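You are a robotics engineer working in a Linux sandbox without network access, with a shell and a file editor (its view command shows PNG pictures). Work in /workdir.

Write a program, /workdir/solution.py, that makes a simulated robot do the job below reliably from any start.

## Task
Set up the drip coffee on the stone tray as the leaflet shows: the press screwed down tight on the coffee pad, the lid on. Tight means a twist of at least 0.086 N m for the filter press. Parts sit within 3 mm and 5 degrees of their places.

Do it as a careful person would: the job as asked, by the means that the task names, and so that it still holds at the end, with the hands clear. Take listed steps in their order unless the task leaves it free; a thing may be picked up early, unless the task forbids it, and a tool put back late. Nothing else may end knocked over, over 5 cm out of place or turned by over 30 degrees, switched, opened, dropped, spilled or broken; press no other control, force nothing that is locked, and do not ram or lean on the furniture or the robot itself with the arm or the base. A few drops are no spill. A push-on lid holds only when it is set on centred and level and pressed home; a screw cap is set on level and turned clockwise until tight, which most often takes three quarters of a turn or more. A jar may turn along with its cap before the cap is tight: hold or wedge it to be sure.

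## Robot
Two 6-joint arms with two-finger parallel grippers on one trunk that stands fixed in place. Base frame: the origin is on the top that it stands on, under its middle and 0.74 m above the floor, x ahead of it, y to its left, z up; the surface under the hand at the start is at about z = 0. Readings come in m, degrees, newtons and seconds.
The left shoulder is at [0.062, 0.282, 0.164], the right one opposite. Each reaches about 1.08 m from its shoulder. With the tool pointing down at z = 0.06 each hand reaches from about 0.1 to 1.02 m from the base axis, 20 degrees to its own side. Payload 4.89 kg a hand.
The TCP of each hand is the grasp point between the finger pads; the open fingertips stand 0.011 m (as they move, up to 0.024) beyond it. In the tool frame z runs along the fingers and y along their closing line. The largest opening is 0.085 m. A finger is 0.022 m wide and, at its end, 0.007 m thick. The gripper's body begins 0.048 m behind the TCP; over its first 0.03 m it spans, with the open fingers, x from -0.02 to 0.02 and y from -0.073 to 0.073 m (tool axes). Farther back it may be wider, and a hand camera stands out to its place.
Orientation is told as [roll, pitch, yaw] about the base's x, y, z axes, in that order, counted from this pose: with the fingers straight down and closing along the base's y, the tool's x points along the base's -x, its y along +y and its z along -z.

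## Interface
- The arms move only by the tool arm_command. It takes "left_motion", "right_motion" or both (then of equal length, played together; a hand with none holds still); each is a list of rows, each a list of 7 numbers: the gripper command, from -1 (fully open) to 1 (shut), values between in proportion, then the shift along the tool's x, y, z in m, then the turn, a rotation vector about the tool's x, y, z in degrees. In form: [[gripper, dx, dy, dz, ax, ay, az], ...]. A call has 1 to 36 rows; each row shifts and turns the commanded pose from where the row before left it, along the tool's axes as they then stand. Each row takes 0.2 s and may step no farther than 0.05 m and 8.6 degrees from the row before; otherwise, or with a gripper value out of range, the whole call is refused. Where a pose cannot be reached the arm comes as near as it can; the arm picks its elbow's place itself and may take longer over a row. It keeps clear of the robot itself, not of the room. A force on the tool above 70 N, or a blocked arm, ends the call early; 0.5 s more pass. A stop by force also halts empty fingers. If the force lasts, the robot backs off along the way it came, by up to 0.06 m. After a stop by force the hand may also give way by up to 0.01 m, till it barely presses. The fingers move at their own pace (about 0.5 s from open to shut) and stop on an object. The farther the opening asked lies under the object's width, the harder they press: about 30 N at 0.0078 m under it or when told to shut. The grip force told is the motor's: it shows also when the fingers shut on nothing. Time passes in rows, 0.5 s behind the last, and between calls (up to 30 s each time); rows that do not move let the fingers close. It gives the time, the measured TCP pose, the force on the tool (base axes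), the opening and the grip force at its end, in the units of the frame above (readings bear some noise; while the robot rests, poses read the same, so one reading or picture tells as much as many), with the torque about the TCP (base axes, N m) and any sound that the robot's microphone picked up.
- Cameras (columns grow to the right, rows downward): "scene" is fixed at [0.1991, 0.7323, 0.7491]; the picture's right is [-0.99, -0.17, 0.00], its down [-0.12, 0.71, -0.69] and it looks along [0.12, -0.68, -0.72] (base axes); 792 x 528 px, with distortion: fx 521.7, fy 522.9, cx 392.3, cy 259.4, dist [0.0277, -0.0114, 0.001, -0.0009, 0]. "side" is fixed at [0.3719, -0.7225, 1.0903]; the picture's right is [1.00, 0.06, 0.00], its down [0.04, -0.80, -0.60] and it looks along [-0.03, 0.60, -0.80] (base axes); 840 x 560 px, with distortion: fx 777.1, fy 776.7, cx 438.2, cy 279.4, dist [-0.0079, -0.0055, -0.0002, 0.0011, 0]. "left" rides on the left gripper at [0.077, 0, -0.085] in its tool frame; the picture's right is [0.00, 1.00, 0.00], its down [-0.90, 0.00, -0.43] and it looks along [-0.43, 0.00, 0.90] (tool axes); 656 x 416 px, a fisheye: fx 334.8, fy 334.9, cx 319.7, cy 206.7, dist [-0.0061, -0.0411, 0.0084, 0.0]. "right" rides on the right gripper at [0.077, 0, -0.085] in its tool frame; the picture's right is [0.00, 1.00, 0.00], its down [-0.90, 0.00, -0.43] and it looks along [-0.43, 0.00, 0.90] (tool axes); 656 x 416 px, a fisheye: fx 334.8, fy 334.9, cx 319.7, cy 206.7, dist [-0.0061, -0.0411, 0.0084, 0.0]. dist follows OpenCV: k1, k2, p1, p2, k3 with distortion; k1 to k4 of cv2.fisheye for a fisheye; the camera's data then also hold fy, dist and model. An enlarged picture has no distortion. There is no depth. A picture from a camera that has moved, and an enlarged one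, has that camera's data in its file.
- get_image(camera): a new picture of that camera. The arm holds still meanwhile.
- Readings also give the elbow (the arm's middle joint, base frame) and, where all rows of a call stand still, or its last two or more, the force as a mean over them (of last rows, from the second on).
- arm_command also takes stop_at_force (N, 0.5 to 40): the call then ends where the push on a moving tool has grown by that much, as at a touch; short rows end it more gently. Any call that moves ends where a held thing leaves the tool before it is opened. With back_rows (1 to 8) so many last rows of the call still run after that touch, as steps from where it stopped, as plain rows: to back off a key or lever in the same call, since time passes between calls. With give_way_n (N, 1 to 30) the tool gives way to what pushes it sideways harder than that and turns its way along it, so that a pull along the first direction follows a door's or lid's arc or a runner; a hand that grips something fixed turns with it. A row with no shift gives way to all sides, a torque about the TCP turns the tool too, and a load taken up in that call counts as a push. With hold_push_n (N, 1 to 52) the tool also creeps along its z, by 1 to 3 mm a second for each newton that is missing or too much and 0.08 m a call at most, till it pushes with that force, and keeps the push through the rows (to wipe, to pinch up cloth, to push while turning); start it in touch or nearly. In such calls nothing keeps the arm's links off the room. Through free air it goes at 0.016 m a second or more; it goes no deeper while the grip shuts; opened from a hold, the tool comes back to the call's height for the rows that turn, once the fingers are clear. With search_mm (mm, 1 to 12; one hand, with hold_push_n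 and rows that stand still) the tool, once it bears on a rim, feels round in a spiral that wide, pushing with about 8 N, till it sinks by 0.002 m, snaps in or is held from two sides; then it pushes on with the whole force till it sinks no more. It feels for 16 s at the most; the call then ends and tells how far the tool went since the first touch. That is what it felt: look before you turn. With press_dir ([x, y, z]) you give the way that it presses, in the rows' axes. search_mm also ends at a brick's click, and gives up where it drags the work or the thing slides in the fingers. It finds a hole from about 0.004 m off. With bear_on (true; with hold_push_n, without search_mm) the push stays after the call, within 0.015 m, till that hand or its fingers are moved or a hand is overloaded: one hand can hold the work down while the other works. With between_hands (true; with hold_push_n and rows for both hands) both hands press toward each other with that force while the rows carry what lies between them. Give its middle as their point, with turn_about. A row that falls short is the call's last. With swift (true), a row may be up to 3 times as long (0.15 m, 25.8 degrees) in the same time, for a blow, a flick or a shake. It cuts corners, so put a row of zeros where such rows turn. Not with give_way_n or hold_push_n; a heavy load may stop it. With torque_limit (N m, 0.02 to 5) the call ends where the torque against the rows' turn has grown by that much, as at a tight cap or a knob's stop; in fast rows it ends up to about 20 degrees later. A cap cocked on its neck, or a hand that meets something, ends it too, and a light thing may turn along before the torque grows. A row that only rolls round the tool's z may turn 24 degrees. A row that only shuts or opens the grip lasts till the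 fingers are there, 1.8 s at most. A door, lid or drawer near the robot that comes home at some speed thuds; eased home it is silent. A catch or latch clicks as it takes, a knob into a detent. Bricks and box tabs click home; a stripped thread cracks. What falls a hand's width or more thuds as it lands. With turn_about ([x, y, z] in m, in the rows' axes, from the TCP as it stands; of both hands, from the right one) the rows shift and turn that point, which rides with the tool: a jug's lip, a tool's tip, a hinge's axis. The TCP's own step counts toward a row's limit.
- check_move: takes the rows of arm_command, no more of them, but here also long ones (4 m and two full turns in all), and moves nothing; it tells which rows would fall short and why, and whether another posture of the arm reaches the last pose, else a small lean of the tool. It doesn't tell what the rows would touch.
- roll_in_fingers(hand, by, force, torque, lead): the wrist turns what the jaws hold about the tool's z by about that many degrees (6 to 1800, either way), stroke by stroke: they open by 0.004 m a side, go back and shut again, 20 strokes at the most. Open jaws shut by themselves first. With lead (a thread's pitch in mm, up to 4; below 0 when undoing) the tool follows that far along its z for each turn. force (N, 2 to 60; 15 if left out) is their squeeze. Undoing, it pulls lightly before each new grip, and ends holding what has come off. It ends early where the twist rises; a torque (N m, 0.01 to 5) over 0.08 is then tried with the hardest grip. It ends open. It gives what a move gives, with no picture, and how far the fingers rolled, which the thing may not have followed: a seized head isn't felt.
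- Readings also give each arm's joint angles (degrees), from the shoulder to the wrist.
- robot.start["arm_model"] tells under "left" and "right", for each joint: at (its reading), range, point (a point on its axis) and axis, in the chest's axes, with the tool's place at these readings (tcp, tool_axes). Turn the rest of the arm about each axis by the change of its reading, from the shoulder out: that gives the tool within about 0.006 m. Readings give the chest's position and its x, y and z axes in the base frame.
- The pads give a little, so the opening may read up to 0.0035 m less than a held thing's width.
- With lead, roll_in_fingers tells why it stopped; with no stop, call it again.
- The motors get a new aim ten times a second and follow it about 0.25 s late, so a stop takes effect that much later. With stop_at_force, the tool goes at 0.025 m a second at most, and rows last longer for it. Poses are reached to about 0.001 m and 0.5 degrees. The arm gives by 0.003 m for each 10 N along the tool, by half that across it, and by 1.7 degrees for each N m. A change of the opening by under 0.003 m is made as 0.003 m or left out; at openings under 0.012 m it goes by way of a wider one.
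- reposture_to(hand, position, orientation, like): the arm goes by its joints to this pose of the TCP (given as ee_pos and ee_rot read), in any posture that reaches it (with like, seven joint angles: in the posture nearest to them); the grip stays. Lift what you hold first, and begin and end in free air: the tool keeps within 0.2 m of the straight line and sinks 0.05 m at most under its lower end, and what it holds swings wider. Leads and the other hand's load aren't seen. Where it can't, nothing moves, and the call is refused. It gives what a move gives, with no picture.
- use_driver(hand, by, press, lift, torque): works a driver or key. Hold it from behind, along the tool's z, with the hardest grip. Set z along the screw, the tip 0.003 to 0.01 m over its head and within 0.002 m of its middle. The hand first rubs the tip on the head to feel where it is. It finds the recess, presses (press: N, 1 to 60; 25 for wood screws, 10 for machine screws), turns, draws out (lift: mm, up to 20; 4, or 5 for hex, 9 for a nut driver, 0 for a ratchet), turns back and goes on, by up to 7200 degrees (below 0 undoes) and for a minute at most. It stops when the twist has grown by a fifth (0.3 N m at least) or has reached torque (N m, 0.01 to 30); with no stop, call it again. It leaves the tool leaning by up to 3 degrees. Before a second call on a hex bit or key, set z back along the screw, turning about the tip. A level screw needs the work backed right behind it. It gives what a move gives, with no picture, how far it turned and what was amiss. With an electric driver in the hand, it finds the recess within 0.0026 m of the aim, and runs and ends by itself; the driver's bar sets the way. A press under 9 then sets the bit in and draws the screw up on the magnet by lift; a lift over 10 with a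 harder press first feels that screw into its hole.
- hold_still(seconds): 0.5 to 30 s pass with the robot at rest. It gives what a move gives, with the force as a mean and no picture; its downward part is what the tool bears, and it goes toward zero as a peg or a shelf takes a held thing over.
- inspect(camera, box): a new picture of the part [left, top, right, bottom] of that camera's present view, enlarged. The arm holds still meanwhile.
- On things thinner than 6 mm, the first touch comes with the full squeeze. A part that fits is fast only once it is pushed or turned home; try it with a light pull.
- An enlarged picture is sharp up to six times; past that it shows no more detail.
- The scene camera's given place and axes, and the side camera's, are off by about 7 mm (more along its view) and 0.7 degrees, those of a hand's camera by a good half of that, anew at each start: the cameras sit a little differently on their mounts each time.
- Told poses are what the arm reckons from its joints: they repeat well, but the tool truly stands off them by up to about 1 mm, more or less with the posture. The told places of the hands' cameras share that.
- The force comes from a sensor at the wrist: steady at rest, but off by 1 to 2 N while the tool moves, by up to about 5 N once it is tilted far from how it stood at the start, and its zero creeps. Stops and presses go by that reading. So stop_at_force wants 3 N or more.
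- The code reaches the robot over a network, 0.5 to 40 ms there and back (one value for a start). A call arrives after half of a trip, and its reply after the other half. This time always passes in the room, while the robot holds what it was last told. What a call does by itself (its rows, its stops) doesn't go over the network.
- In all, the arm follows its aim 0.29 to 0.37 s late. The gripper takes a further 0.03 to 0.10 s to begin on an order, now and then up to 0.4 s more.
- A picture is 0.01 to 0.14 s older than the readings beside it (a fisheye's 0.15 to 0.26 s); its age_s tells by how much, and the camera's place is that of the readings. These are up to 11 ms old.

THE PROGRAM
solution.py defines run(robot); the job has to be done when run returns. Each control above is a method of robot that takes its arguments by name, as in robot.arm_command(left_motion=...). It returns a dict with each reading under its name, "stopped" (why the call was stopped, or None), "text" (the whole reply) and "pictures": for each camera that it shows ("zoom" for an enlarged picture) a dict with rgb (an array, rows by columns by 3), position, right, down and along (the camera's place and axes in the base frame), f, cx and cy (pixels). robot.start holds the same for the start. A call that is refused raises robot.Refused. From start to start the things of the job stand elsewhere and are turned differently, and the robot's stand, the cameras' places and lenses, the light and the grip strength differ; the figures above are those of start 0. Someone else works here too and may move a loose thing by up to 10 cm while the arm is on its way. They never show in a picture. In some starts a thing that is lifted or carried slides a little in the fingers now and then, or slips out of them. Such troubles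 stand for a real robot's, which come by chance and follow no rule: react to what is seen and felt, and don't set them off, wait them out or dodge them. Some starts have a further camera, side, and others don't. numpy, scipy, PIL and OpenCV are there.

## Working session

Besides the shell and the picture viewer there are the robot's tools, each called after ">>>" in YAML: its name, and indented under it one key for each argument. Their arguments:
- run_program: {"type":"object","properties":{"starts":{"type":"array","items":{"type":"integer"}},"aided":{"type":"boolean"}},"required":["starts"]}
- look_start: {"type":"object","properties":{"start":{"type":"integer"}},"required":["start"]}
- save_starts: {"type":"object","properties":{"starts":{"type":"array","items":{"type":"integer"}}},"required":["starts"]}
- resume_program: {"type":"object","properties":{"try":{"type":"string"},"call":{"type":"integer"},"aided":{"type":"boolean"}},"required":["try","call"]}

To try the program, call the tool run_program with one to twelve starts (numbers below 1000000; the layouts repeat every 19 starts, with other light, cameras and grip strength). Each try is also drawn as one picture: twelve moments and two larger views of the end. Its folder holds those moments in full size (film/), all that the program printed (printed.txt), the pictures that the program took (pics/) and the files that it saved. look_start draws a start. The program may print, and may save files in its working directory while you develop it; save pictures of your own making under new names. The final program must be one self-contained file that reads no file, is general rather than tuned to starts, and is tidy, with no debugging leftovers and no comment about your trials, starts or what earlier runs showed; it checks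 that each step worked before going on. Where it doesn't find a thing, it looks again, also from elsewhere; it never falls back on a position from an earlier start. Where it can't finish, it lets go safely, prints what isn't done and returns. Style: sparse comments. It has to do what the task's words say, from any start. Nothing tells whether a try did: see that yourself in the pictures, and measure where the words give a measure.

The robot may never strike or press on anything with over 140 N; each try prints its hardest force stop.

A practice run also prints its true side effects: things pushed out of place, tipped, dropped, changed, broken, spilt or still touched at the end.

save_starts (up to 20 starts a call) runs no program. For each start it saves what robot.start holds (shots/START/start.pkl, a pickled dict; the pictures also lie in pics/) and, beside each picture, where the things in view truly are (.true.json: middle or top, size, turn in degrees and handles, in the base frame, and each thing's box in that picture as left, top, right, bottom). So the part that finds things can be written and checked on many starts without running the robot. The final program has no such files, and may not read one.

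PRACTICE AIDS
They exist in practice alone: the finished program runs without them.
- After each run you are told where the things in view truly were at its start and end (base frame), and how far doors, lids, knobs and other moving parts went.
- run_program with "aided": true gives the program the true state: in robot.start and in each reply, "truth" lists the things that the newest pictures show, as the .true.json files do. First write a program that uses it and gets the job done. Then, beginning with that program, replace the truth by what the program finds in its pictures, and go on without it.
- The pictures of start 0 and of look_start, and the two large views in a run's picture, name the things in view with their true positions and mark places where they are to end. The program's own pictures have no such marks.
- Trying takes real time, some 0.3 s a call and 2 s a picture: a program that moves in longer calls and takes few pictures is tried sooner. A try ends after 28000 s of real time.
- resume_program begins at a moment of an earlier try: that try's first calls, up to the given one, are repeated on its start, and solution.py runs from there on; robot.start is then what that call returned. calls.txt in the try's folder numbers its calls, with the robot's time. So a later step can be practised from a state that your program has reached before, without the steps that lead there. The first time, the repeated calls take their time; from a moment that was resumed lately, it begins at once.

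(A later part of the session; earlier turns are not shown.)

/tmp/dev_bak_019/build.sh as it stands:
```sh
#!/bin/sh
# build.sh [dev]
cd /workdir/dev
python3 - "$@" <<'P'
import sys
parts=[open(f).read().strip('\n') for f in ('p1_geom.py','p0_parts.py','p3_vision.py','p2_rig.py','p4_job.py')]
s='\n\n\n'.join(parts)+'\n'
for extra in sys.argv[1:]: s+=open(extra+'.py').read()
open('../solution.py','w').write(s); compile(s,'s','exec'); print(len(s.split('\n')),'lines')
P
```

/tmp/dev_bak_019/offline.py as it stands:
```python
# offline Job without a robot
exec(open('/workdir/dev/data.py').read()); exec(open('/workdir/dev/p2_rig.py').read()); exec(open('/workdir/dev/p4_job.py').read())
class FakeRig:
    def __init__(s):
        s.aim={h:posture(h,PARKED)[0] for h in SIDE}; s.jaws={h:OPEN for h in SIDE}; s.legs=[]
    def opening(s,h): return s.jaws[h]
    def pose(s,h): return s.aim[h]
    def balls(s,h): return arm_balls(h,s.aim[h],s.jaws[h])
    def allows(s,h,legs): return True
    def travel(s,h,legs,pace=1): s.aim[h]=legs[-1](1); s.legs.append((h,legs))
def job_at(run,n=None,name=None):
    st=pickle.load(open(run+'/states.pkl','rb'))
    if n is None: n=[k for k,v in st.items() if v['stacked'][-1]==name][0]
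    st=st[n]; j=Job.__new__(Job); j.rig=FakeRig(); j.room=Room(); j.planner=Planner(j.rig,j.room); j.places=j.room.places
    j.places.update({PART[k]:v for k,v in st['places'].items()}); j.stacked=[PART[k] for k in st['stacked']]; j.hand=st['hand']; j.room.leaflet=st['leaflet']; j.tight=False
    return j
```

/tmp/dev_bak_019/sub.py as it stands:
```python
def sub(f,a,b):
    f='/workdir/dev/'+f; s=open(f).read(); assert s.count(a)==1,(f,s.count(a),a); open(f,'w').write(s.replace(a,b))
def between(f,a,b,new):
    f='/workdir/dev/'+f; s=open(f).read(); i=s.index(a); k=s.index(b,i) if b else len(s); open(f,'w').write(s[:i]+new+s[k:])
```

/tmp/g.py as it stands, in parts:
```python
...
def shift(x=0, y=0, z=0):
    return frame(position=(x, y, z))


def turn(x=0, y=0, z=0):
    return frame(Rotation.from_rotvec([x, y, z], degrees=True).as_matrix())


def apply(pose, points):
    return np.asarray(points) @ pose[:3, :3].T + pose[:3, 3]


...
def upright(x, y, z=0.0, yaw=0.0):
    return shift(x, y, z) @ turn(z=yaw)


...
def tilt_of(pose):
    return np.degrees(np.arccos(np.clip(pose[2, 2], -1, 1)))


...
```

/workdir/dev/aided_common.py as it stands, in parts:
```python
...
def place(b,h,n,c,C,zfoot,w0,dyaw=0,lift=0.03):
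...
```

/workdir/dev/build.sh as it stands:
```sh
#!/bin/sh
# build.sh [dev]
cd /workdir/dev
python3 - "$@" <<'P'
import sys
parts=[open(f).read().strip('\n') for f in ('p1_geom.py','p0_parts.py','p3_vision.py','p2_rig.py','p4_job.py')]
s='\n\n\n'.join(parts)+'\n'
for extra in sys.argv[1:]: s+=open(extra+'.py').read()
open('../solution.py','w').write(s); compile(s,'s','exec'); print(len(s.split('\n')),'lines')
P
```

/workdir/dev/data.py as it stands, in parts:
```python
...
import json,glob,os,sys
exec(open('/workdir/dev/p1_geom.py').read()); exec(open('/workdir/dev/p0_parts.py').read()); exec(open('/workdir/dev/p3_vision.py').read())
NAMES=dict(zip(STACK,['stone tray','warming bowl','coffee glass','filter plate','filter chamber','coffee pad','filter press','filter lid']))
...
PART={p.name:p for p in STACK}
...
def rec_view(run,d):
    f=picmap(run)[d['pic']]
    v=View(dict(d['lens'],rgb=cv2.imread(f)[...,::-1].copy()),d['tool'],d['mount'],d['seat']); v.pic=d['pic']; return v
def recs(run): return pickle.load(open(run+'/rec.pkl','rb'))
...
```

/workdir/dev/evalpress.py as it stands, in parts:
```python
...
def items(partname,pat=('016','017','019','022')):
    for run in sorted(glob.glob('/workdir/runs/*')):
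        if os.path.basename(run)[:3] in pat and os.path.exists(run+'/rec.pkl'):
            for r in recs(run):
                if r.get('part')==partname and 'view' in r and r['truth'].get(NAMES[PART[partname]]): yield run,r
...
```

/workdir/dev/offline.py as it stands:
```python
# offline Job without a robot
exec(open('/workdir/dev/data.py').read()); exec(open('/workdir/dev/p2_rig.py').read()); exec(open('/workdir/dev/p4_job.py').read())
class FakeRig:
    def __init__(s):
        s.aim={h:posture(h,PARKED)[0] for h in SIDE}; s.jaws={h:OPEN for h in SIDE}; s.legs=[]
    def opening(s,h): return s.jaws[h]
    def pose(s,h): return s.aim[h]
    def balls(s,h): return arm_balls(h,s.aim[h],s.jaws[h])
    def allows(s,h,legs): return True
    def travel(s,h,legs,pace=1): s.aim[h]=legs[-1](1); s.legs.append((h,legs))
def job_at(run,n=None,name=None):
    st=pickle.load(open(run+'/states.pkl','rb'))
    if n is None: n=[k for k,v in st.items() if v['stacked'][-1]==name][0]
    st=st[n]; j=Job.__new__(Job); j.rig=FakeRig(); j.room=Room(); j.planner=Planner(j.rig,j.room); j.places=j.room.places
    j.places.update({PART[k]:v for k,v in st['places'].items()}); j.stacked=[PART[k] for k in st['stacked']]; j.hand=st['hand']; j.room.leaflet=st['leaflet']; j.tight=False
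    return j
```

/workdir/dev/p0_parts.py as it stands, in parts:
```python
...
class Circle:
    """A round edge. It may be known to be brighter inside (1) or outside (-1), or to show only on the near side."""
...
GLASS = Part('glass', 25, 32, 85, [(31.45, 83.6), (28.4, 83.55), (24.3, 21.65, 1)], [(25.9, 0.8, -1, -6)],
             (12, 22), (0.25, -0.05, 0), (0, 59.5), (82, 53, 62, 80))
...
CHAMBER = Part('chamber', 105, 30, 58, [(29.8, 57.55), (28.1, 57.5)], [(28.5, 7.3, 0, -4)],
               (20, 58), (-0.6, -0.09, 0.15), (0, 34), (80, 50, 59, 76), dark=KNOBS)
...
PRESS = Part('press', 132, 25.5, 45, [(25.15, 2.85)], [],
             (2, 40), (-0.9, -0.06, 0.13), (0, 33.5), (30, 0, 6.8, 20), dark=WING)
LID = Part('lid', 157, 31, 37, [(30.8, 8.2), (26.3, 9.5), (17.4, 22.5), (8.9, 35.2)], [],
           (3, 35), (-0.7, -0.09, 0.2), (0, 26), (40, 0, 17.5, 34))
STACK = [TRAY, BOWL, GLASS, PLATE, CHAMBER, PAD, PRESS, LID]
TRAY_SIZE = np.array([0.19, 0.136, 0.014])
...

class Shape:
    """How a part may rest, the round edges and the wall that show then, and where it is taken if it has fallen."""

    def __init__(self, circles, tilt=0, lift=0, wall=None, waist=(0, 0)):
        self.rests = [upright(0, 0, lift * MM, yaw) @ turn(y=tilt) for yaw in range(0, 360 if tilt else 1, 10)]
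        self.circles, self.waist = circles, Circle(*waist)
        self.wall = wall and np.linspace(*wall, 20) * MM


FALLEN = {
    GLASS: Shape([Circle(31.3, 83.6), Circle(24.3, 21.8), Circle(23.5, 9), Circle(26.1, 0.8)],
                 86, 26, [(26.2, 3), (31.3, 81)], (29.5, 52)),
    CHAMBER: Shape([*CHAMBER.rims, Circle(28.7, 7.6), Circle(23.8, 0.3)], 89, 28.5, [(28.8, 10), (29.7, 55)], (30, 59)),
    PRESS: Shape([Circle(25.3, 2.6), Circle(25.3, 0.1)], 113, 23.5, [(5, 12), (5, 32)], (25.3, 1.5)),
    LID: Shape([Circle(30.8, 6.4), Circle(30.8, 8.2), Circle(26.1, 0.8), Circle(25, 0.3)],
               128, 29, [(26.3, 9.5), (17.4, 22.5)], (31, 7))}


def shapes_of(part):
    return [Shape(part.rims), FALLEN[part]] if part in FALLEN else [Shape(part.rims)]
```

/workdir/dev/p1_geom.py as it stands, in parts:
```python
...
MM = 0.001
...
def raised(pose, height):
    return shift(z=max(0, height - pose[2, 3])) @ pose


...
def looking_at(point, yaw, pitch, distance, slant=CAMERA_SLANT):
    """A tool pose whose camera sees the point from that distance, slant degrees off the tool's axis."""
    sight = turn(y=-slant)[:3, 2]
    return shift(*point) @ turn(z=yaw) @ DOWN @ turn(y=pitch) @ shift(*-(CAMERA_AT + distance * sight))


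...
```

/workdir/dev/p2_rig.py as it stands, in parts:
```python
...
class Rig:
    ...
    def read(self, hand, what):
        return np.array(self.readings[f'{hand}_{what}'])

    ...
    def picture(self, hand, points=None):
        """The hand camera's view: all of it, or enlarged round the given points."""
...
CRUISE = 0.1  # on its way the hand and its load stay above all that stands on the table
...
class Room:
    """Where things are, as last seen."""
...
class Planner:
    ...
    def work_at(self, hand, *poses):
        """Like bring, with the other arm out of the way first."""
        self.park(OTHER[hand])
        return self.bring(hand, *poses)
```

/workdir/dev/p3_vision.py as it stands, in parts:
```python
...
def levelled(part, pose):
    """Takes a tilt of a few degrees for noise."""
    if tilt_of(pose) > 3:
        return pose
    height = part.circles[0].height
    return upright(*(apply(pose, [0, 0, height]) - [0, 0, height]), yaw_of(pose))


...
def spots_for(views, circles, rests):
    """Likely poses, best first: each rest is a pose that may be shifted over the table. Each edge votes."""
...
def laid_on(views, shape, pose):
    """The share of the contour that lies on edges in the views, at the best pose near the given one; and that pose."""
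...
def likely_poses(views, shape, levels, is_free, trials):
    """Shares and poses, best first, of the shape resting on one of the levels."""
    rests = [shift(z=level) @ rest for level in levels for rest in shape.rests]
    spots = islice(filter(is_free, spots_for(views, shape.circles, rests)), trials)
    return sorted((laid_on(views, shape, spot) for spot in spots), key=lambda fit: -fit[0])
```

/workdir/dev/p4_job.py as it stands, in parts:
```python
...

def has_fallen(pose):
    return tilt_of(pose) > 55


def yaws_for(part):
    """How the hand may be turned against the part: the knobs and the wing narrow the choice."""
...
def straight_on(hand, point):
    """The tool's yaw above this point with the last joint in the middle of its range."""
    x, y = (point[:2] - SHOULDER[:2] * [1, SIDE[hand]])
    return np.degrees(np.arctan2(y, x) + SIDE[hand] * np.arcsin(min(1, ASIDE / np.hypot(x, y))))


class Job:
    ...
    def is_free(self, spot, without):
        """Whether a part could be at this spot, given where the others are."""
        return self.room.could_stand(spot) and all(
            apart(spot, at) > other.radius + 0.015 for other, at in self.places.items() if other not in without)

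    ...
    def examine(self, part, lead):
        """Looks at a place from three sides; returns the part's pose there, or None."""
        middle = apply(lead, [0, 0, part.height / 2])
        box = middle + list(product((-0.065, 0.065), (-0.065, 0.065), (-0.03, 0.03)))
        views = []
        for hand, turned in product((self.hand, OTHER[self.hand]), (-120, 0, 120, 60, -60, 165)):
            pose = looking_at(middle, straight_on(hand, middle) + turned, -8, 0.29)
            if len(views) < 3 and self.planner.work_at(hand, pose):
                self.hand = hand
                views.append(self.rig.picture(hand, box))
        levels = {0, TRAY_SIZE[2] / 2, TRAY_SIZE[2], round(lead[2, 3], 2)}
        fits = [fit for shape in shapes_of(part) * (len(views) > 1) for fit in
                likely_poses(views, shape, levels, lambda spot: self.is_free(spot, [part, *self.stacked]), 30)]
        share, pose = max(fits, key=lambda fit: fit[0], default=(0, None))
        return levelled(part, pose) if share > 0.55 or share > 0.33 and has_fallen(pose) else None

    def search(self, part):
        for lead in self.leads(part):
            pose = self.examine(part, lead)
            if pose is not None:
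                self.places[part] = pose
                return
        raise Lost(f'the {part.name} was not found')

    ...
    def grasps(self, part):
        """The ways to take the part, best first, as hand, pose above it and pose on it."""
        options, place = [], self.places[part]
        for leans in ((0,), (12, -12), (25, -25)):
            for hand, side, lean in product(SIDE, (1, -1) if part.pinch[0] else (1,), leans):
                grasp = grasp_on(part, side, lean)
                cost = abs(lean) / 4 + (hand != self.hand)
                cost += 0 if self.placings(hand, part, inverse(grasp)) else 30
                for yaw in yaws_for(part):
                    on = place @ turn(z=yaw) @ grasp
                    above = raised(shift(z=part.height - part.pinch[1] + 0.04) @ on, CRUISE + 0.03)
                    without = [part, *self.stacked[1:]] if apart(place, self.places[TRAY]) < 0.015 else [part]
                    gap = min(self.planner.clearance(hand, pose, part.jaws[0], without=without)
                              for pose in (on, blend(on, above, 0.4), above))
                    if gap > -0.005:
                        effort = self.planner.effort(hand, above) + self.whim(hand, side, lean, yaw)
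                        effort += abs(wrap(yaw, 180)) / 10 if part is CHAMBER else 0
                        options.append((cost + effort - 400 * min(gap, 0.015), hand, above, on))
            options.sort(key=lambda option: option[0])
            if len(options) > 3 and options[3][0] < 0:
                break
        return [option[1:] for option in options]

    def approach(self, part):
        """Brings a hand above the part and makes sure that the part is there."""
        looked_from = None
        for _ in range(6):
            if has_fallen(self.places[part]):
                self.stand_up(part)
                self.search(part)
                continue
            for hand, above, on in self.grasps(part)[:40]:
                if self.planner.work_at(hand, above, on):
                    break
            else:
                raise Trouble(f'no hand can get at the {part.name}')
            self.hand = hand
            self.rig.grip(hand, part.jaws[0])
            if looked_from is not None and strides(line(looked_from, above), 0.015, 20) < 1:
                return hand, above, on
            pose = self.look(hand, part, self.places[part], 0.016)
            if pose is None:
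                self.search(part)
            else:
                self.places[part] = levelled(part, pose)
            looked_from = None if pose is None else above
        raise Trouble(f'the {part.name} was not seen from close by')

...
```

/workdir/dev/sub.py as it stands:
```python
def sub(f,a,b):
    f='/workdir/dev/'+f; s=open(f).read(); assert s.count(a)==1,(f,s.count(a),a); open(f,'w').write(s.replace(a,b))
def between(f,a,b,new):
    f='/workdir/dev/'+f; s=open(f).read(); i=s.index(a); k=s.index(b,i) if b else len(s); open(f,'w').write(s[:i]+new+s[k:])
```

```bash
cd /workdir; dev/build.sh; cat > dev/t_lean.py <<'E'
exec(open('/workdir/dev/offline.py').read())
import time
out=[]
for run in sorted(glob.glob('/workdir/runs/02[3-7]*')):
    if not os.path.exists(run+'/rec.pkl'): continue
    for i,r in enumerate(recs(run)):
        if r['kind']=='examine':
            t=r['truth'].get(NAMES[PART[r['part']]])
            d=np.hypot(*(np.array(t['centre'][:2])-r['lead'][:2,3]))
            print(os.path.basename(run),i,r['part'],len(r['views']),'d %.0f'%(d*1000),'tilt',t.get('tilt'),'z',t['centre'][2],'res',None if r['result'] is None else round(tilt_of(r['result'])))
E
python3 dev/t_lean.py
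```

```text
1645 lines
023_start206 4 bowl 3 d 51 tilt 0 z 0.025 res 0
023_start210 29 chamber 3 d 1 tilt 0 z 0.134 res 0
023_start211 22 chamber 3 d 62 tilt 0 z 0.029 res 0
023_start212 10 glass 3 d 3 tilt 0 z 0.043 res 0
023_start212 12 glass 3 d 89 tilt 0 z 0.043 res None
023_start212 14 glass 3 d 1 tilt 0 z 0.043 res 0
025_start214 9 glass 3 d 67 tilt 0 z 0.043 res 0
025_start215 24 chamber 3 d 33 tilt 0 z 0.029 res 0
025_start216 16 plate 3 d 77 tilt 0 z 0.009 res 0
025_start220 4 bowl 3 d 72 tilt 0 z 0.025 res 0
025_start221 4 bowl 3 d 21 tilt 0 z 0.025 res 0
025_start221 12 glass 3 d 73 tilt 0 z 0.043 res 0
026_start227 4 bowl 3 d 79 tilt 0 z 0.025 res 0
026_start228 16 plate 3 d 103 tilt 0 z 0.009 res None
026_start228 18 plate 3 d 2 tilt 0 z 0.009 res 0
026_start229 4 bowl 3 d 52 tilt 0 z 0.025 res 0
026_start231 10 glass 3 d 122 tilt 86 z 0.029 res 86
026_start231 11 glass 3 d 4 tilt 0 z 0.043 res 0
026_start231 13 glass 3 d 81 tilt 0 z 0.043 res None
026_start231 15 glass 3 d 1 tilt 0 z 0.043 res 0
026_start233 30 pad 3 d 1 tilt 0 z 0.007 res 0
026_start233 57 lid 3 d 44 tilt 0 z 0.019 res 0
027_start234 11 glass 3 d 138 tilt 86 z 0.029 res None
027_start234 13 glass 3 d 44 tilt 86 z 0.029 res 86
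027_start234 14 glass 3 d 2 tilt 0 z 0.043 res 0
027_start234 16 glass 3 d 99 tilt 0 z 0.043 res None
027_start234 18 glass 3 d 1 tilt 0 z 0.043 res 0
027_start234 27 plate 3 d 6 tilt 0 z 0.009 res 0
027_start234 38 chamber 3 d 41 tilt 0 z 0.029 res 0
027_start234 49 pad 3 d 83 tilt 180 z 0.007 res 0
027_start234 58 press 3 d 2 tilt 0 z 0.023 res 0
027_start234 77 lid 3 d 24 tilt 0 z 0.019 res 0
027_start235 5 bowl 3 d 43 tilt 18 z 0.032 res None
027_start235 7 bowl 3 d 5 tilt 18 z 0.032 res None
027_start235 8 bowl 3 d 3 tilt 18 z 0.032 res None
027_start235 10 bowl 3 d 3 tilt 18 z 0.032 res None
027_start235 11 bowl 3 d 4 tilt 18 z 0.032 res None
027_start235 13 bowl 3 d 3 tilt 18 z 0.032 res None
027_start235 14 bowl 3 d 3 tilt 18 z 0.032 res None
027_start235 15 bowl 0 d 550 tilt 18 z 0.032 res None
027_start235 17 bowl 3 d 5 tilt 18 z 0.032 res None
027_start235 18 bowl 3 d 4 tilt 18 z 0.032 res None
027_start236 4 bowl 3 d 12 tilt 0 z 0.025 res 0
027_start236 22 glass 3 d 7 tilt 53 z 0.07 res None
027_start236 24 glass 3 d 179 tilt 53 z 0.07 res None
027_start236 25 glass 3 d 202 tilt 53 z 0.07 res None
027_start236 26 glass 3 d 356 tilt 53 z 0.07 res None
027_start236 27 glass 3 d 198 tilt 53 z 0.07 res None
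027_start236 29 glass 3 d 105 tilt 53 z 0.07 res None
027_start236 30 glass 3 d 85 tilt 53 z 0.07 res None
027_start236 31 glass 3 d 340 tilt 53 z 0.07 res None
027_start236 32 glass 3 d 195 tilt 53 z 0.07 res None
027_start236 34 glass 3 d 96 tilt 53 z 0.07 res None
027_start236 35 glass 3 d 68 tilt 53 z 0.07 res None
027_start236 36 glass 3 d 333 tilt 53 z 0.07 res None
027_start236 37 glass 3 d 270 tilt 53 z 0.07 res None
027_start236 39 glass 3 d 63 tilt 53 z 0.07 res None
027_start236 40 glass 3 d 86 tilt 53 z 0.07 res None
027_start236 41 glass 3 d 338 tilt 53 z 0.07 res None
027_start236 42 glass 3 d 198 tilt 53 z 0.07 res None
027_start237 5 bowl 3 d 24 tilt 24 z 0.035 res None
027_start237 7 bowl 3 d 9 tilt 24 z 0.035 res None
027_start237 8 bowl 3 d 5 tilt 24 z 0.035 res None
027_start237 9 bowl 2 d 452 tilt 24 z 0.035 res None
027_start237 11 bowl 3 d 10 tilt 24 z 0.035 res None
027_start237 12 bowl 3 d 3 tilt 24 z 0.035 res None
027_start237 13 bowl 3 d 100 tilt 24 z 0.035 res None
027_start237 15 bowl 3 d 9 tilt 24 z 0.035 res None
027_start237 16 bowl 3 d 5 tilt 24 z 0.035 res None
027_start237 17 bowl 0 d 778 tilt 24 z 0.035 res None
027_start237 19 bowl 3 d 9 tilt 24 z 0.035 res None
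027_start237 20 bowl 3 d 5 tilt 24 z 0.035 res None
027_start237 21 bowl 3 d 568 tilt 24 z 0.035 res None
027_start238 3 bowl 3 d 95 tilt 0 z 0.025 res None
027_start238 5 bowl 3 d 0 tilt 0 z 0.025 res 0
027_start238 27 chamber 3 d 1 tilt 0 z 0.029 res 0
027_start239 5 bowl 3 d 0 tilt 0 z 0.025 res 0
027_start239 14 glass 3 d 7 tilt 0 z 0.043 res 0
027_start239 26 plate 3 d 2 tilt 0 z 0.009 res 0
027_start239 38 chamber 3 d 66 tilt 92 z 0.043 res 92
027_start239 39 chamber 3 d 1 tilt 0 z 0.029 res 0
027_start239 47 chamber 3 d 0 tilt 0 z 0.134 res 0
027_start239 57 pad 3 d 1 tilt 0 z 0.007 res 0
027_start239 68 press 3 d 196 tilt 0 z 0.023 res None
027_start239 70 press 3 d 1 tilt 0 z 0.023 res 0
027_start239 88 lid 3 d 48 tilt 0 z 0.019 res 0
```

```bash
cd /workdir; cat > dev/t_lean2.py <<'E'
exec(open('/workdir/dev/offline.py').read())
import time
def leaning(part):
    lying=FALLEN.get(part)
    s=Shape(lying.circles if part is GLASS else part.rims)
    if part is GLASS: s.wall=lying.wall
    s.rests=[upright(0,0,0.6*part.radius*np.sin(np.radians(t)),yaw)@turn(y=t) for t in (15,30,45,60) for yaw in range(0,360,20 if t>20 else 30)]
    return s
sel=sys.argv[1:]
for run in sorted(g for p in sel for g in glob.glob('/workdir/runs/'+p+'*')):
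    for i,r in enumerate(recs(run)):
        if r['kind']=='examine' and r['result'] is None and len(r['views'])>1:
            part=PART[r['part']]; t=r['truth'].get(NAMES[part]); lead=r['lead']
            d=np.hypot(*(np.array(t['centre'][:2])-r['lead'][:2,3]))
            views=[rec_view(run,v) for v in r['views']]
            j=Job.__new__(Job); j.room=Room(); j.places=j.room.places; j.places.update({PART[k]:v for k,v in r['places'].items()}); j.room.leaflet=r['leaflet']; j.stacked=[PART[k] for k in r['stacked']]
            t0=time.time()
            fits=likely_poses(views,leaning(part),(0,0.01,0.02,0.03),lambda spot:j.is_free(spot,[part,*j.stacked]),40)
            print(os.path.basename(run),i,r['part'],'d %.0f'%(d*1000),'tilt',t.get('tilt'),'%.1fs'%(time.time()-t0),*['| %.2f t%.0f e%.0f'%(s,tilt_of(p),1000*np.linalg.norm(apply(p,[0,0,part.height/2])-t['centre'])) for s,p in fits[:3]],flush=True)
E
python3 dev/t_lean2.py 023 026 027
```

```text
023_start212 12 glass d 89 tilt 0 3.3s | 0.24 t16 e18 | 0.24 t16 e18 | 0.22 t13 e7
026_start228 16 plate d 103 tilt 0 3.0s | 0.45 t9 e2 | 0.44 t8 e2 | 0.37 t14 e6
026_start231 13 glass d 81 tilt 0 2.4s | 0.26 t14 e9 | 0.25 t11 e16 | 0.25 t12 e7
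027_start234 11 glass d 138 tilt 86 3.3s | 0.15 t30 e190 | 0.14 t31 e180 | 0.14 t31 e183
027_start234 16 glass d 99 tilt 0 2.1s | 0.23 t13 e17 | 0.23 t16 e18 | 0.22 t15 e18
027_start235 5 bowl d 43 tilt 18 1.8s | 0.69 t15 e1 | 0.69 t16 e1 | 0.38 t15 e7
027_start235 7 bowl d 5 tilt 18 1.7s | 0.81 t17 e1 | 0.81 t16 e1 | 0.49 t18 e5
027_start235 8 bowl d 3 tilt 18 1.7s | 0.80 t17 e1 | 0.79 t16 e1 | 0.50 t17 e6
027_start235 10 bowl d 3 tilt 18 1.5s | 1.00 t17 e1 | 0.98 t16 e1 | 0.60 t15 e2
027_start235 11 bowl d 4 tilt 18 1.5s | 1.00 t17 e1 | 0.96 t16 e1 | 0.57 t14 e2
027_start235 13 bowl d 3 tilt 18 1.6s | 0.78 t16 e1 | 0.75 t15 e1 | 0.44 t25 e5
027_start235 14 bowl d 3 tilt 18 1.7s | 0.80 t16 e1 | 0.77 t16 e1 | 0.46 t15 e5
027_start235 17 bowl d 5 tilt 18 1.6s | 1.00 t17 e1 | 0.95 t16 e1 | 0.56 t15 e2
027_start235 18 bowl d 4 tilt 18 1.6s | 1.00 t17 e1 | 0.93 t16 e1 | 0.84 t20 e2
027_start236 22 glass d 7 tilt 53 4.2s | 0.43 t47 e3 | 0.31 t48 e16 | 0.30 t44 e9
027_start236 24 glass d 179 tilt 53 5.1s | 0.09 t29 e203 | 0.08 t14 e221 | 0.08 t42 e199
027_start236 25 glass d 202 tilt 53 5.1s | 0.12 t46 e245 | 0.10 t15 e199 | 0.09 t45 e201
027_start236 26 glass d 356 tilt 53 2.7s | 0.09 t14 e385 | 0.09 t14 e383 | 0.09 t15 e374
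027_start236 27 glass d 198 tilt 53 5.2s | 0.08 t16 e195 | 0.07 t31 e199 | 0.07 t16 e185
027_start236 29 glass d 105 tilt 53 3.9s | 0.32 t49 e3 | 0.28 t57 e5 | 0.21 t45 e11
027_start236 30 glass d 85 tilt 53 3.6s | 0.39 t54 e1 | 0.30 t47 e4 | 0.22 t45 e10
027_start236 31 glass d 340 tilt 53 2.7s | 0.09 t14 e371 | 0.09 t15 e378 | 0.08 t16 e372
027_start236 32 glass d 195 tilt 53 5.2s | 0.10 t45 e199 | 0.08 t15 e203 | 0.08 t31 e200
027_start236 34 glass d 96 tilt 53 3.9s | 0.26 t59 e5 | 0.24 t47 e3 | 0.12 t14 e23
027_start236 35 glass d 68 tilt 53 3.9s | 0.27 t57 e5 | 0.25 t47 e3 | 0.23 t31 e26
027_start236 36 glass d 333 tilt 53 2.7s | 0.11 t15 e377 | 0.09 t15 e361 | 0.09 t30 e358
027_start236 37 glass d 270 tilt 53 2.1s | 0.06 t45 e250 | 0.05 t15 e370 | 0.05 t41 e245
027_start236 39 glass d 63 tilt 53 4.1s | 0.26 t58 e6 | 0.23 t47 e3 | 0.16 t44 e19
027_start236 40 glass d 86 tilt 53 3.9s | 0.44 t54 e1 | 0.30 t49 e2 | 0.23 t46 e12
027_start236 41 glass d 338 tilt 53 2.8s | 0.09 t15 e372 | 0.09 t16 e378 | 0.08 t15 e371
027_start236 42 glass d 198 tilt 53 2.3s | 0.08 t61 e261 | 0.07 t61 e241 | 0.06 t59 e246
027_start237 5 bowl d 24 tilt 24 1.9s | 0.62 t25 e1 | 0.58 t15 e5 | 0.46 t16 e4
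027_start237 7 bowl d 9 tilt 24 1.8s | 0.64 t25 e1 | 0.54 t17 e3 | 0.52 t27 e2
027_start237 8 bowl d 5 tilt 24 1.8s | 0.71 t26 e1 | 0.53 t27 e2 | 0.49 t17 e4
027_start237 9 bowl d 452 tilt 24 1.3s | 0.14 t30 e399 | 0.12 t13 e354 | 0.12 t15 e357
027_start237 11 bowl d 10 tilt 24 1.8s | 0.72 t26 e1 | 0.56 t16 e5 | 0.53 t18 e4
027_start237 12 bowl d 3 tilt 24 1.9s | 0.68 t25 e1 | 0.60 t16 e5 | 0.55 t26 e2
027_start237 13 bowl d 100 tilt 24 1.7s | 0.35 t24 e2 | 0.34 t25 e5 | 0.33 t17 e6
027_start237 15 bowl d 9 tilt 24 1.7s | 0.93 t26 e1 | 0.91 t21 e3 | 0.64 t17 e4
027_start237 16 bowl d 5 tilt 24 1.8s | 0.96 t26 e1 | 0.91 t21 e3 | 0.72 t16 e5
027_start237 19 bowl d 9 tilt 24 1.9s | 0.67 t25 e1 | 0.51 t17 e4 | 0.51 t18 e4
027_start237 20 bowl d 5 tilt 24 1.8s | 0.67 t26 e1 | 0.57 t16 e5 | 0.53 t26 e3
027_start237 21 bowl d 568 tilt 24 1.5s | 0.16 t15 e580 | 0.16 t16 e572 | 0.15 t60 e591
027_start238 3 bowl d 95 tilt 0 1.7s | 0.31 t13 e5 | 0.28 t14 e6 | 0.27 t15 e8
027_start239 68 press d 196 tilt 0 2.0s | 0.46 t13 e200 | 0.46 t18 e201 | 0.44 t15 e199
```

```bash
cd /workdir; cat > /tmp/e.py <<'E'
exec(open('/workdir/dev/sub.py').read())
between('p0_parts.py','class Shape:',None,'''class Shape:
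    """How a part may rest, the round edges and the wall that show then, and where it is taken if it has fallen."""

    def __init__(self, circles, tilts=(0,), lift=0, wall=None, waist=(0, 0)):
        yaws = range(0, 360 if any(tilts) else 1, 10 if len(tilts) == 1 else 20)
        self.rests = [upright(0, 0, lift * MM, yaw) @ turn(y=tilt) for tilt, yaw in product(tilts, yaws)]
        self.circles, self.waist = circles, Circle(*waist)
        self.wall = wall and np.linspace(*wall, 20) * MM
        self.enough = 0.33 if wall else 0.55  # the share of its contour that has to be seen


GLASS_EDGES = [Circle(31.3, 83.6), Circle(24.3, 21.8), Circle(23.5, 9), Circle(26.1, 0.8)]
GLASS_WALL = [(26.2, 3), (31.3, 81)]
FALLEN = {
    GLASS: Shape(GLASS_EDGES, [86], 26, GLASS_WALL, (29.5, 52)),
    CHAMBER: Shape([*CHAMBER.rims, Circle(28.7, 7.6), Circle(23.8, 0.3)],
                   [89], 28.5, [(28.8, 10), (29.7, 55)], (30, 59)),
    PRESS: Shape([Circle(25.3, 2.6), Circle(25.3, 0.1)], [113], 23.5, [(5, 12), (5, 32)], (25.3, 1.5)),
    LID: Shape([Circle(30.8, 6.4), Circle(30.8, 8.2), Circle(26.1, 0.8), Circle(25, 0.3)],
               [128], 29, [(26.3, 9.5), (17.4, 22.5)], (31, 7))}
LEANS = (15, 30, 45, 60)
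LEANING = {part: Shape(part.rims, LEANS, 10) for part in STACK} | {GLASS: Shape(GLASS_EDGES, LEANS, 10, GLASS_WALL)}


def shapes_of(part):
    return [Shape(part.rims), FALLEN[part]] if part in FALLEN else [Shape(part.rims)]
''')
between('p4_job.py','            pose = looking_at(middle, straight_on(hand, middle) + turned, -8, 0.29)','    def search(self','''            pose = looking_at(middle, straight_on(hand, middle) + turned, -16, 0.29, 15)
            if len(views) < 3 and self.planner.work_at(hand, pose):
                self.hand = hand
                views.append(self.rig.picture(hand, box))
        if len(views) < 2:
            return None
        level = round(lead[2, 3], 2)
        trials = [(shapes_of(part), {0, TRAY_SIZE[2] / 2, TRAY_SIZE[2], level}),
                  ([LEANING[part]], {round(low + up, 2) for low in (0, level - 0.01) for up in (0, 0.01, 0.02, 0.03)})]
        for shapes, levels in trials:
            fits = [(*fit, shape) for shape in shapes for fit in
                    likely_poses(views, shape, levels, lambda spot: self.is_free(spot, [part, *self.stacked]), 40)]
            if fits:
                share, pose, shape = max(fits, key=lambda fit: fit[0])
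                if share > shape.enough:
                    return levelled(part, pose)
        return None

''')
sub('p4_job.py','''def has_fallen(pose):
    return tilt_of(pose) > 55


''','')
sub('p4_job.py','if has_fallen(self.places[part]):','if part in FALLEN and tilt_of(self.places[part]) > 50:')
sub('p4_job.py','''                    above = raised(shift(z=part.height - part.pinch[1] + 0.04) @ on, CRUISE + 0.03)
''','''                    above = shift(*place[:3, 2] * max(part.height - part.pinch[1] + 0.04, CRUISE + 0.03 - on[2, 3])) @ on
''')
E
python3 /tmp/e.py; sed -i 's/^def leaning.*/def leaning(part):\n    return LEANING[part]/' dev/t_lean2.py; python3 dev/t_lean2.py 027_start23[567] | awk '$5<110' | cut -c1-110; grep -n "has_fallen" dev/*.py | head
```

```text
027_start235 5 bowl d 43 tilt 18 2.1s | 0.69 t16 e1 | 0.69 t16 e1 | 0.69 t16 e1
027_start235 7 bowl d 5 tilt 18 2.0s | 0.81 t17 e1 | 0.81 t17 e1 | 0.67 t15 e2
027_start235 8 bowl d 3 tilt 18 2.0s | 0.81 t17 e1 | 0.80 t16 e1 | 0.62 t15 e3
027_start235 10 bowl d 3 tilt 18 1.8s | 1.00 t17 e1 | 1.00 t17 e1 | 0.98 t17 e1
027_start235 11 bowl d 4 tilt 18 1.8s | 1.00 t17 e1 | 0.99 t17 e1 | 0.99 t17 e1
027_start235 13 bowl d 3 tilt 18 2.0s | 0.80 t16 e1 | 0.75 t17 e1 | 0.68 t15 e2
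027_start235 14 bowl d 3 tilt 18 1.9s | 0.80 t17 e1 | 0.78 t17 e1 | 0.69 t15 e2
027_start235 17 bowl d 5 tilt 18 1.7s | 0.99 t17 e1 | 0.99 t17 e1 | 0.99 t17 e1
027_start235 18 bowl d 4 tilt 18 1.7s | 1.00 t17 e1 | 1.00 t17 e1 | 0.98 t16 e1
027_start236 22 glass d 7 tilt 53 4.6s | 0.40 t47 e2 | 0.32 t58 e12 | 0.29 t45 e11
027_start236 29 glass d 105 tilt 53 4.4s | 0.31 t48 e3 | 0.22 t58 e7 | 0.19 t30 e12
027_start236 30 glass d 85 tilt 53 4.0s | 0.24 t44 e6 | 0.24 t48 e14 | 0.23 t45 e4
027_start236 34 glass d 96 tilt 53 4.5s | 0.24 t47 e3 | 0.12 t16 e29 | 0.12 t15 e23
027_start236 35 glass d 68 tilt 53 4.4s | 0.26 t47 e3 | 0.24 t60 e9 | 0.23 t31 e26
027_start236 39 glass d 63 tilt 53 4.5s | 0.23 t47 e3 | 0.12 t15 e30 | 0.11 t16 e25
027_start236 40 glass d 86 tilt 53 4.3s | 0.28 t47 e14 | 0.25 t46 e3 | 0.22 t28 e12
027_start237 5 bowl d 24 tilt 24 2.1s | 0.74 t21 e2 | 0.63 t25 e3 | 0.60 t27 e2
027_start237 7 bowl d 9 tilt 24 2.1s | 0.62 t20 e2 | 0.57 t26 e3 | 0.55 t17 e4
027_start237 8 bowl d 5 tilt 24 2.0s | 0.64 t20 e3 | 0.58 t27 e3 | 0.57 t28 e3
027_start237 11 bowl d 10 tilt 24 2.0s | 0.64 t20 e3 | 0.59 t27 e3 | 0.57 t28 e3
027_start237 12 bowl d 3 tilt 24 2.0s | 0.64 t20 e2 | 0.53 t28 e4 | 0.52 t17 e4
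027_start237 13 bowl d 100 tilt 24 1.8s | 0.35 t20 e3 | 0.34 t20 e3 | 0.31 t16 e4
027_start237 15 bowl d 9 tilt 24 1.9s | 0.75 t20 e2 | 0.69 t29 e4 | 0.69 t27 e2
027_start237 16 bowl d 5 tilt 24 1.9s | 0.98 t22 e2 | 0.98 t22 e2 | 0.88 t26 e1
027_start237 19 bowl d 9 tilt 24 2.0s | 0.61 t20 e3 | 0.56 t28 e3 | 0.55 t26 e3
027_start237 20 bowl d 5 tilt 24 1.9s | 0.67 t21 e2 | 0.64 t20 e3 | 0.59 t26 e3
```

```bash
cd /workdir; python3 - <<'E'
s=open('dev/t_lean2.py').read()
s=s.replace("            print(os.path","            fits=fits[:3]\n            for _ in range(3): fits=[laid_on(views,LEANING[part],p) for _,p in fits]\n            print(os.path").replace("len(r['views'])>1:","len(r['views'])>1 and np.hypot(*(np.array(r['truth'][NAMES[PART[r['part']]]]['centre'][:2])-r['lead'][:2,3]))<0.11:")
open('dev/t_lean3.py','w').write(s)
E
python3 dev/t_lean3.py 027_start23[567] | cut -c1-110
```

```text
027_start235 5 bowl d 43 tilt 18 2.1s | 0.70 t16 e1 | 0.68 t16 e1 | 0.70 t16 e1
027_start235 7 bowl d 5 tilt 18 2.0s | 0.81 t17 e1 | 0.81 t16 e1 | 0.81 t17 e1
027_start235 8 bowl d 3 tilt 18 1.9s | 0.77 t17 e1 | 0.77 t16 e1 | 0.77 t16 e1
027_start235 10 bowl d 3 tilt 18 1.8s | 1.00 t18 e1 | 1.00 t18 e1 | 1.00 t18 e1
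027_start235 11 bowl d 4 tilt 18 1.8s | 1.00 t17 e1 | 1.00 t17 e1 | 1.00 t17 e1
027_start235 13 bowl d 3 tilt 18 2.0s | 0.78 t16 e1 | 0.77 t17 e1 | 0.78 t16 e1
027_start235 14 bowl d 3 tilt 18 2.1s | 0.80 t17 e1 | 0.80 t17 e1 | 0.80 t17 e1
027_start235 17 bowl d 5 tilt 18 1.9s | 0.98 t17 e1 | 0.98 t17 e1 | 0.98 t17 e1
027_start235 18 bowl d 4 tilt 18 1.8s | 1.00 t17 e1 | 1.00 t17 e1 | 1.00 t17 e1
027_start236 22 glass d 7 tilt 53 4.9s | 0.68 t53 e1 | 0.34 t57 e12 | 0.31 t42 e10
027_start236 29 glass d 105 tilt 53 4.7s | 0.44 t53 e1 | 0.36 t55 e3 | 0.20 t31 e12
027_start236 30 glass d 85 tilt 53 4.0s | 0.24 t43 e7 | 0.27 t52 e14 | 0.25 t44 e4
027_start236 34 glass d 96 tilt 53 4.3s | 0.34 t50 e2 | 0.12 t17 e29 | 0.11 t15 e23
027_start236 35 glass d 68 tilt 53 4.4s | 0.36 t50 e2 | 0.25 t61 e10 | 0.23 t31 e26
027_start236 39 glass d 63 tilt 53 4.4s | 0.35 t50 e2 | 0.14 t15 e30 | 0.14 t16 e26
027_start236 40 glass d 86 tilt 53 4.2s | 0.29 t50 e14 | 0.28 t45 e3 | 0.22 t26 e12
027_start237 5 bowl d 24 tilt 24 2.0s | 0.79 t21 e2 | 0.79 t22 e1 | 0.76 t25 e2
027_start237 7 bowl d 9 tilt 24 2.0s | 0.80 t23 e1 | 0.79 t23 e1 | 0.56 t16 e4
027_start237 8 bowl d 5 tilt 24 2.0s | 0.74 t22 e2 | 0.74 t22 e2 | 0.77 t24 e1
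027_start237 11 bowl d 10 tilt 24 2.0s | 0.76 t22 e2 | 0.78 t23 e2 | 0.78 t24 e1
027_start237 12 bowl d 3 tilt 24 2.1s | 0.76 t23 e2 | 0.78 t23 e1 | 0.50 t18 e4
027_start237 13 bowl d 100 tilt 24 1.9s | 0.36 t21 e3 | 0.32 t21 e3 | 0.31 t16 e5
027_start237 15 bowl d 9 tilt 24 2.0s | 1.00 t23 e2 | 0.92 t24 e1 | 1.00 t23 e1
027_start237 16 bowl d 5 tilt 24 2.0s | 1.00 t22 e2 | 1.00 t22 e2 | 0.96 t25 e1
027_start237 19 bowl d 9 tilt 24 2.1s | 0.76 t23 e2 | 0.79 t24 e1 | 0.76 t23 e2
027_start237 20 bowl d 5 tilt 24 2.0s | 0.72 t22 e2 | 0.73 t21 e2 | 0.74 t23 e2
```

```bash
cd /workdir; cat > /tmp/e.py <<'E'
exec(open('/workdir/dev/sub.py').read())
between('p3_vision.py','    spots = islice(filter(is_free, spots_for(views',None,'''    fits = [(0, spot) for spot in islice(filter(is_free, spots_for(views, shape.circles, rests)), trials)]
    for best in (trials, 5, 3, 2):
        fits[:best] = sorted((laid_on(views, shape, pose) for _, pose in fits[:best]), key=lambda fit: -fit[0])
    return fits
''')
E
python3 /tmp/e.py
cat > dev/t_lean4.py <<'E'
exec(open('/workdir/dev/offline.py').read())
import time
sel=sys.argv[1:]
for run in sorted(g for p in sel for g in glob.glob('/workdir/runs/'+p+'*')):
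    k=0
    for i,r in enumerate(recs(run)):
        if r['kind']=='examine' and len(r['views'])>1:
            k+=r['result'] is None
            if k>7 and r['result'] is None: continue
            part=PART[r['part']]; t=r['truth'].get(NAMES[part]); lead=r['lead']
            d=np.hypot(*(np.array(t['centre'][:2])-r['lead'][:2,3]))
            views=[rec_view(run,v) for v in r['views']]
            j=Job.__new__(Job); j.room=Room(); j.places=j.room.places; j.places.update({PART[k]:v for k,v in r['places'].items()}); j.room.leaflet=r['leaflet']; j.stacked=[PART[k] for k in r['stacked']]
            t0=time.time(); level=round(lead[2,3],2)
            fits=[likely_poses(views,sh,{0,0.007,0.014,level} if sh is not LEANING[part] else {0,0.01,0.02,level},lambda spot:j.is_free(spot,[part,*j.stacked]),40) for sh in [LEANING[part],*shapes_of(part)]]
            print(os.path.basename(run)[-3:],i,r['part'],'d%.0f'%(d*1000),'t',t.get('tilt'),*['| %.2f t%.0f e%.0f'%(s,tilt_of(p),1000*np.linalg.norm(apply(p,[0,0,part.height/2])-t['centre'])) for s,p in [f[0] for f in fits]],flush=True)
E
python3 dev/t_lean4.py 023 025 026 > /tmp/a.txt & python3 dev/t_lean4.py 027 > /tmp/b.txt; wait; cat /tmp/a.txt /tmp/b.txt
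```

```text
206 4 bowl d51 t 0 | 0.81 t2 e1 | 0.83 t0 e1
210 29 chamber d1 t 0 | 0.23 t28 e82 | 0.92 t0 e2 | 0.22 t91 e5
211 22 chamber d62 t 0 | 0.98 t0 e1 | 0.97 t0 e1 | 0.25 t91 e4
212 10 glass d3 t 0 | 0.31 t12 e16 | 0.81 t0 e1 | 0.14 t84 e5
212 12 glass d89 t 0 | 0.31 t6 e12 | 0.54 t0 e0 | 0.19 t88 e20
212 14 glass d1 t 0 | 0.32 t13 e18 | 0.85 t0 e1 | 0.19 t83 e7
214 9 glass d67 t 0 | 0.34 t15 e8 | 0.73 t0 e0 | 0.18 t91 e12
215 24 chamber d33 t 0 | 0.93 t0 e2 | 0.93 t0 e2 | 0.18 t90 e5
216 16 plate d77 t 0 | 0.45 t10 e3 | 0.67 t0 e1
220 4 bowl d72 t 0 | 0.61 t2 e1 | 0.63 t1 e0
221 4 bowl d21 t 0 | 0.84 t0 e1 | 0.82 t2 e0
221 12 glass d73 t 0 | 0.35 t5 e14 | 0.67 t0 e1 | 0.15 t86 e5
227 4 bowl d79 t 0 | 0.52 t7 e4 | 0.56 t1 e1
228 16 plate d103 t 0 | 0.47 t0 e1 | 0.47 t0 e1
228 18 plate d2 t 0 | 0.46 t13 e3 | 0.91 t0 e1
229 4 bowl d52 t 0 | 0.56 t8 e7 | 0.77 t0 e1
231 10 glass d122 t 86 | 0.16 t15 e32 | 0.12 t6 e54 | 0.41 t86 e1
231 11 glass d4 t 0 | 0.30 t12 e17 | 0.82 t0 e1 | 0.11 t85 e6
231 13 glass d81 t 0 | 0.30 t6 e15 | 0.51 t0 e1 | 0.15 t88 e11
231 15 glass d1 t 0 | 0.41 t11 e11 | 0.83 t0 e1 | 0.16 t75 e39
233 30 pad d1 t 0 | 0.40 t1 e3 | 1.00 t0 e1
233 57 lid d44 t 0 | 0.84 t0 e1 | 0.84 t0 e1 | 0.21 t123 e2
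234 11 glass d138 t 86 | 0.15 t27 e190 | 0.12 t4 e184 | 0.24 t86 e1
234 13 glass d44 t 86 | 0.29 t60 e13 | 0.16 t2 e36 | 0.72 t86 e1
234 14 glass d2 t 0 | 0.32 t13 e17 | 0.83 t0 e1 | 0.12 t82 e6
234 16 glass d99 t 0 | 0.35 t1 e13 | 0.50 t0 e1 | 0.20 t87 e19
234 18 glass d1 t 0 | 0.32 t12 e17 | 0.87 t0 e1 | 0.13 t87 e5
234 27 plate d6 t 0 | 0.88 t1 e1 | 0.87 t0 e1
234 38 chamber d41 t 0 | 0.98 t0 e1 | 0.98 t0 e1 | 0.19 t89 e2
234 49 pad d83 t 180 | 0.58 t1 e2 | 0.59 t1 e1
234 58 press d2 t 0 | 0.54 t62 e26 | 0.86 t0 e1 | 0.36 t111 e13
234 77 lid d24 t 0 | 0.90 t0 e1 | 0.90 t0 e1 | 0.19 t125 e3
235 5 bowl d43 t 18 | 0.70 t16 e1 | 0.53 t8 e5
235 7 bowl d5 t 18 | 0.81 t17 e1 | 0.61 t7 e5
235 8 bowl d3 t 18 | 0.77 t17 e1 | 0.60 t7 e5
235 10 bowl d3 t 18 | 1.00 t18 e1 | 0.98 t16 e1
235 11 bowl d4 t 18 | 1.00 t17 e1 | 0.65 t10 e4
235 13 bowl d3 t 18 | 0.78 t16 e1 | 0.57 t9 e6
235 14 bowl d3 t 18 | 0.80 t17 e1 | 0.56 t9 e7
236 4 bowl d12 t 0 | 0.69 t3 e1 | 0.81 t0 e1
236 22 glass d7 t 53 | 0.68 t53 e1 | 0.26 t0 e33 | 0.24 t85 e15
236 24 glass d179 t 53 | 0.09 t41 e199 | 0.11 t1 e200 | 0.10 t86 e180
236 25 glass d202 t 53 | 0.14 t48 e249 | 0.10 t5 e209 | 0.09 t84 e196
236 26 glass d356 t 53 | 0.11 t14 e391 | 0.20 t2 e378 | 0.12 t86 e421
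236 27 glass d198 t 53 | 0.09 t28 e199 | 0.13 t3 e202 | 0.16 t85 e246
236 29 glass d105 t 53 | 0.44 t53 e1 | 0.17 t3 e33 | 0.16 t84 e36
236 30 glass d85 t 53 | 0.27 t52 e14 | 0.19 t5 e32 | 0.17 t86 e13
237 5 bowl d24 t 24 | 0.79 t21 e2 | 0.38 t8 e13
237 7 bowl d9 t 24 | 0.80 t23 e1 | 0.36 t5 e12
237 8 bowl d5 t 24 | 0.74 t22 e2 | 0.36 t3 e15
237 9 bowl d452 t 24 | 0.15 t15 e310 | 0.12 t3 e350
237 11 bowl d10 t 24 | 0.78 t24 e1 | 0.33 t3 e13
237 12 bowl d3 t 24 | 0.78 t23 e1 | 0.34 t5 e13
237 13 bowl d100 t 24 | 0.36 t21 e3 | 0.29 t7 e13
238 3 bowl d95 t 0 | 0.44 t6 e3 | 0.51 t0 e1
238 5 bowl d0 t 0 | 0.94 t0 e1 | 0.94 t0 e1
238 27 chamber d1 t 0 | 0.97 t0 e0 | 0.97 t0 e0 | 0.21 t89 e3
239 5 bowl d0 t 0 | 0.81 t0 e1 | 0.83 t0 e1
239 14 glass d7 t 0 | 0.32 t13 e18 | 0.84 t0 e1 | 0.12 t88 e6
239 26 plate d2 t 0 | 0.92 t0 e1 | 0.92 t0 e1
239 38 chamber d66 t 92 | 0.27 t51 e108 | 0.22 t8 e81 | 0.43 t92 e1
239 39 chamber d1 t 0 | 0.97 t0 e1 | 0.98 t0 e1 | 0.23 t89 e6
239 47 chamber d0 t 0 | 0.91 t0 e0 | 0.91 t0 e0 | 0.20 t90 e7
239 57 pad d1 t 0 | 0.35 t16 e4 | 0.98 t0 e0
239 68 press d196 t 0 | 0.44 t6 e200 | 0.30 t3 e208 | 0.26 t114 e223
239 70 press d1 t 0 | 0.60 t16 e7 | 0.88 t0 e1 | 0.32 t109 e14
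239 88 lid d48 t 0 | 0.81 t0 e1 | 0.81 t0 e1 | 0.21 t128 e3
```

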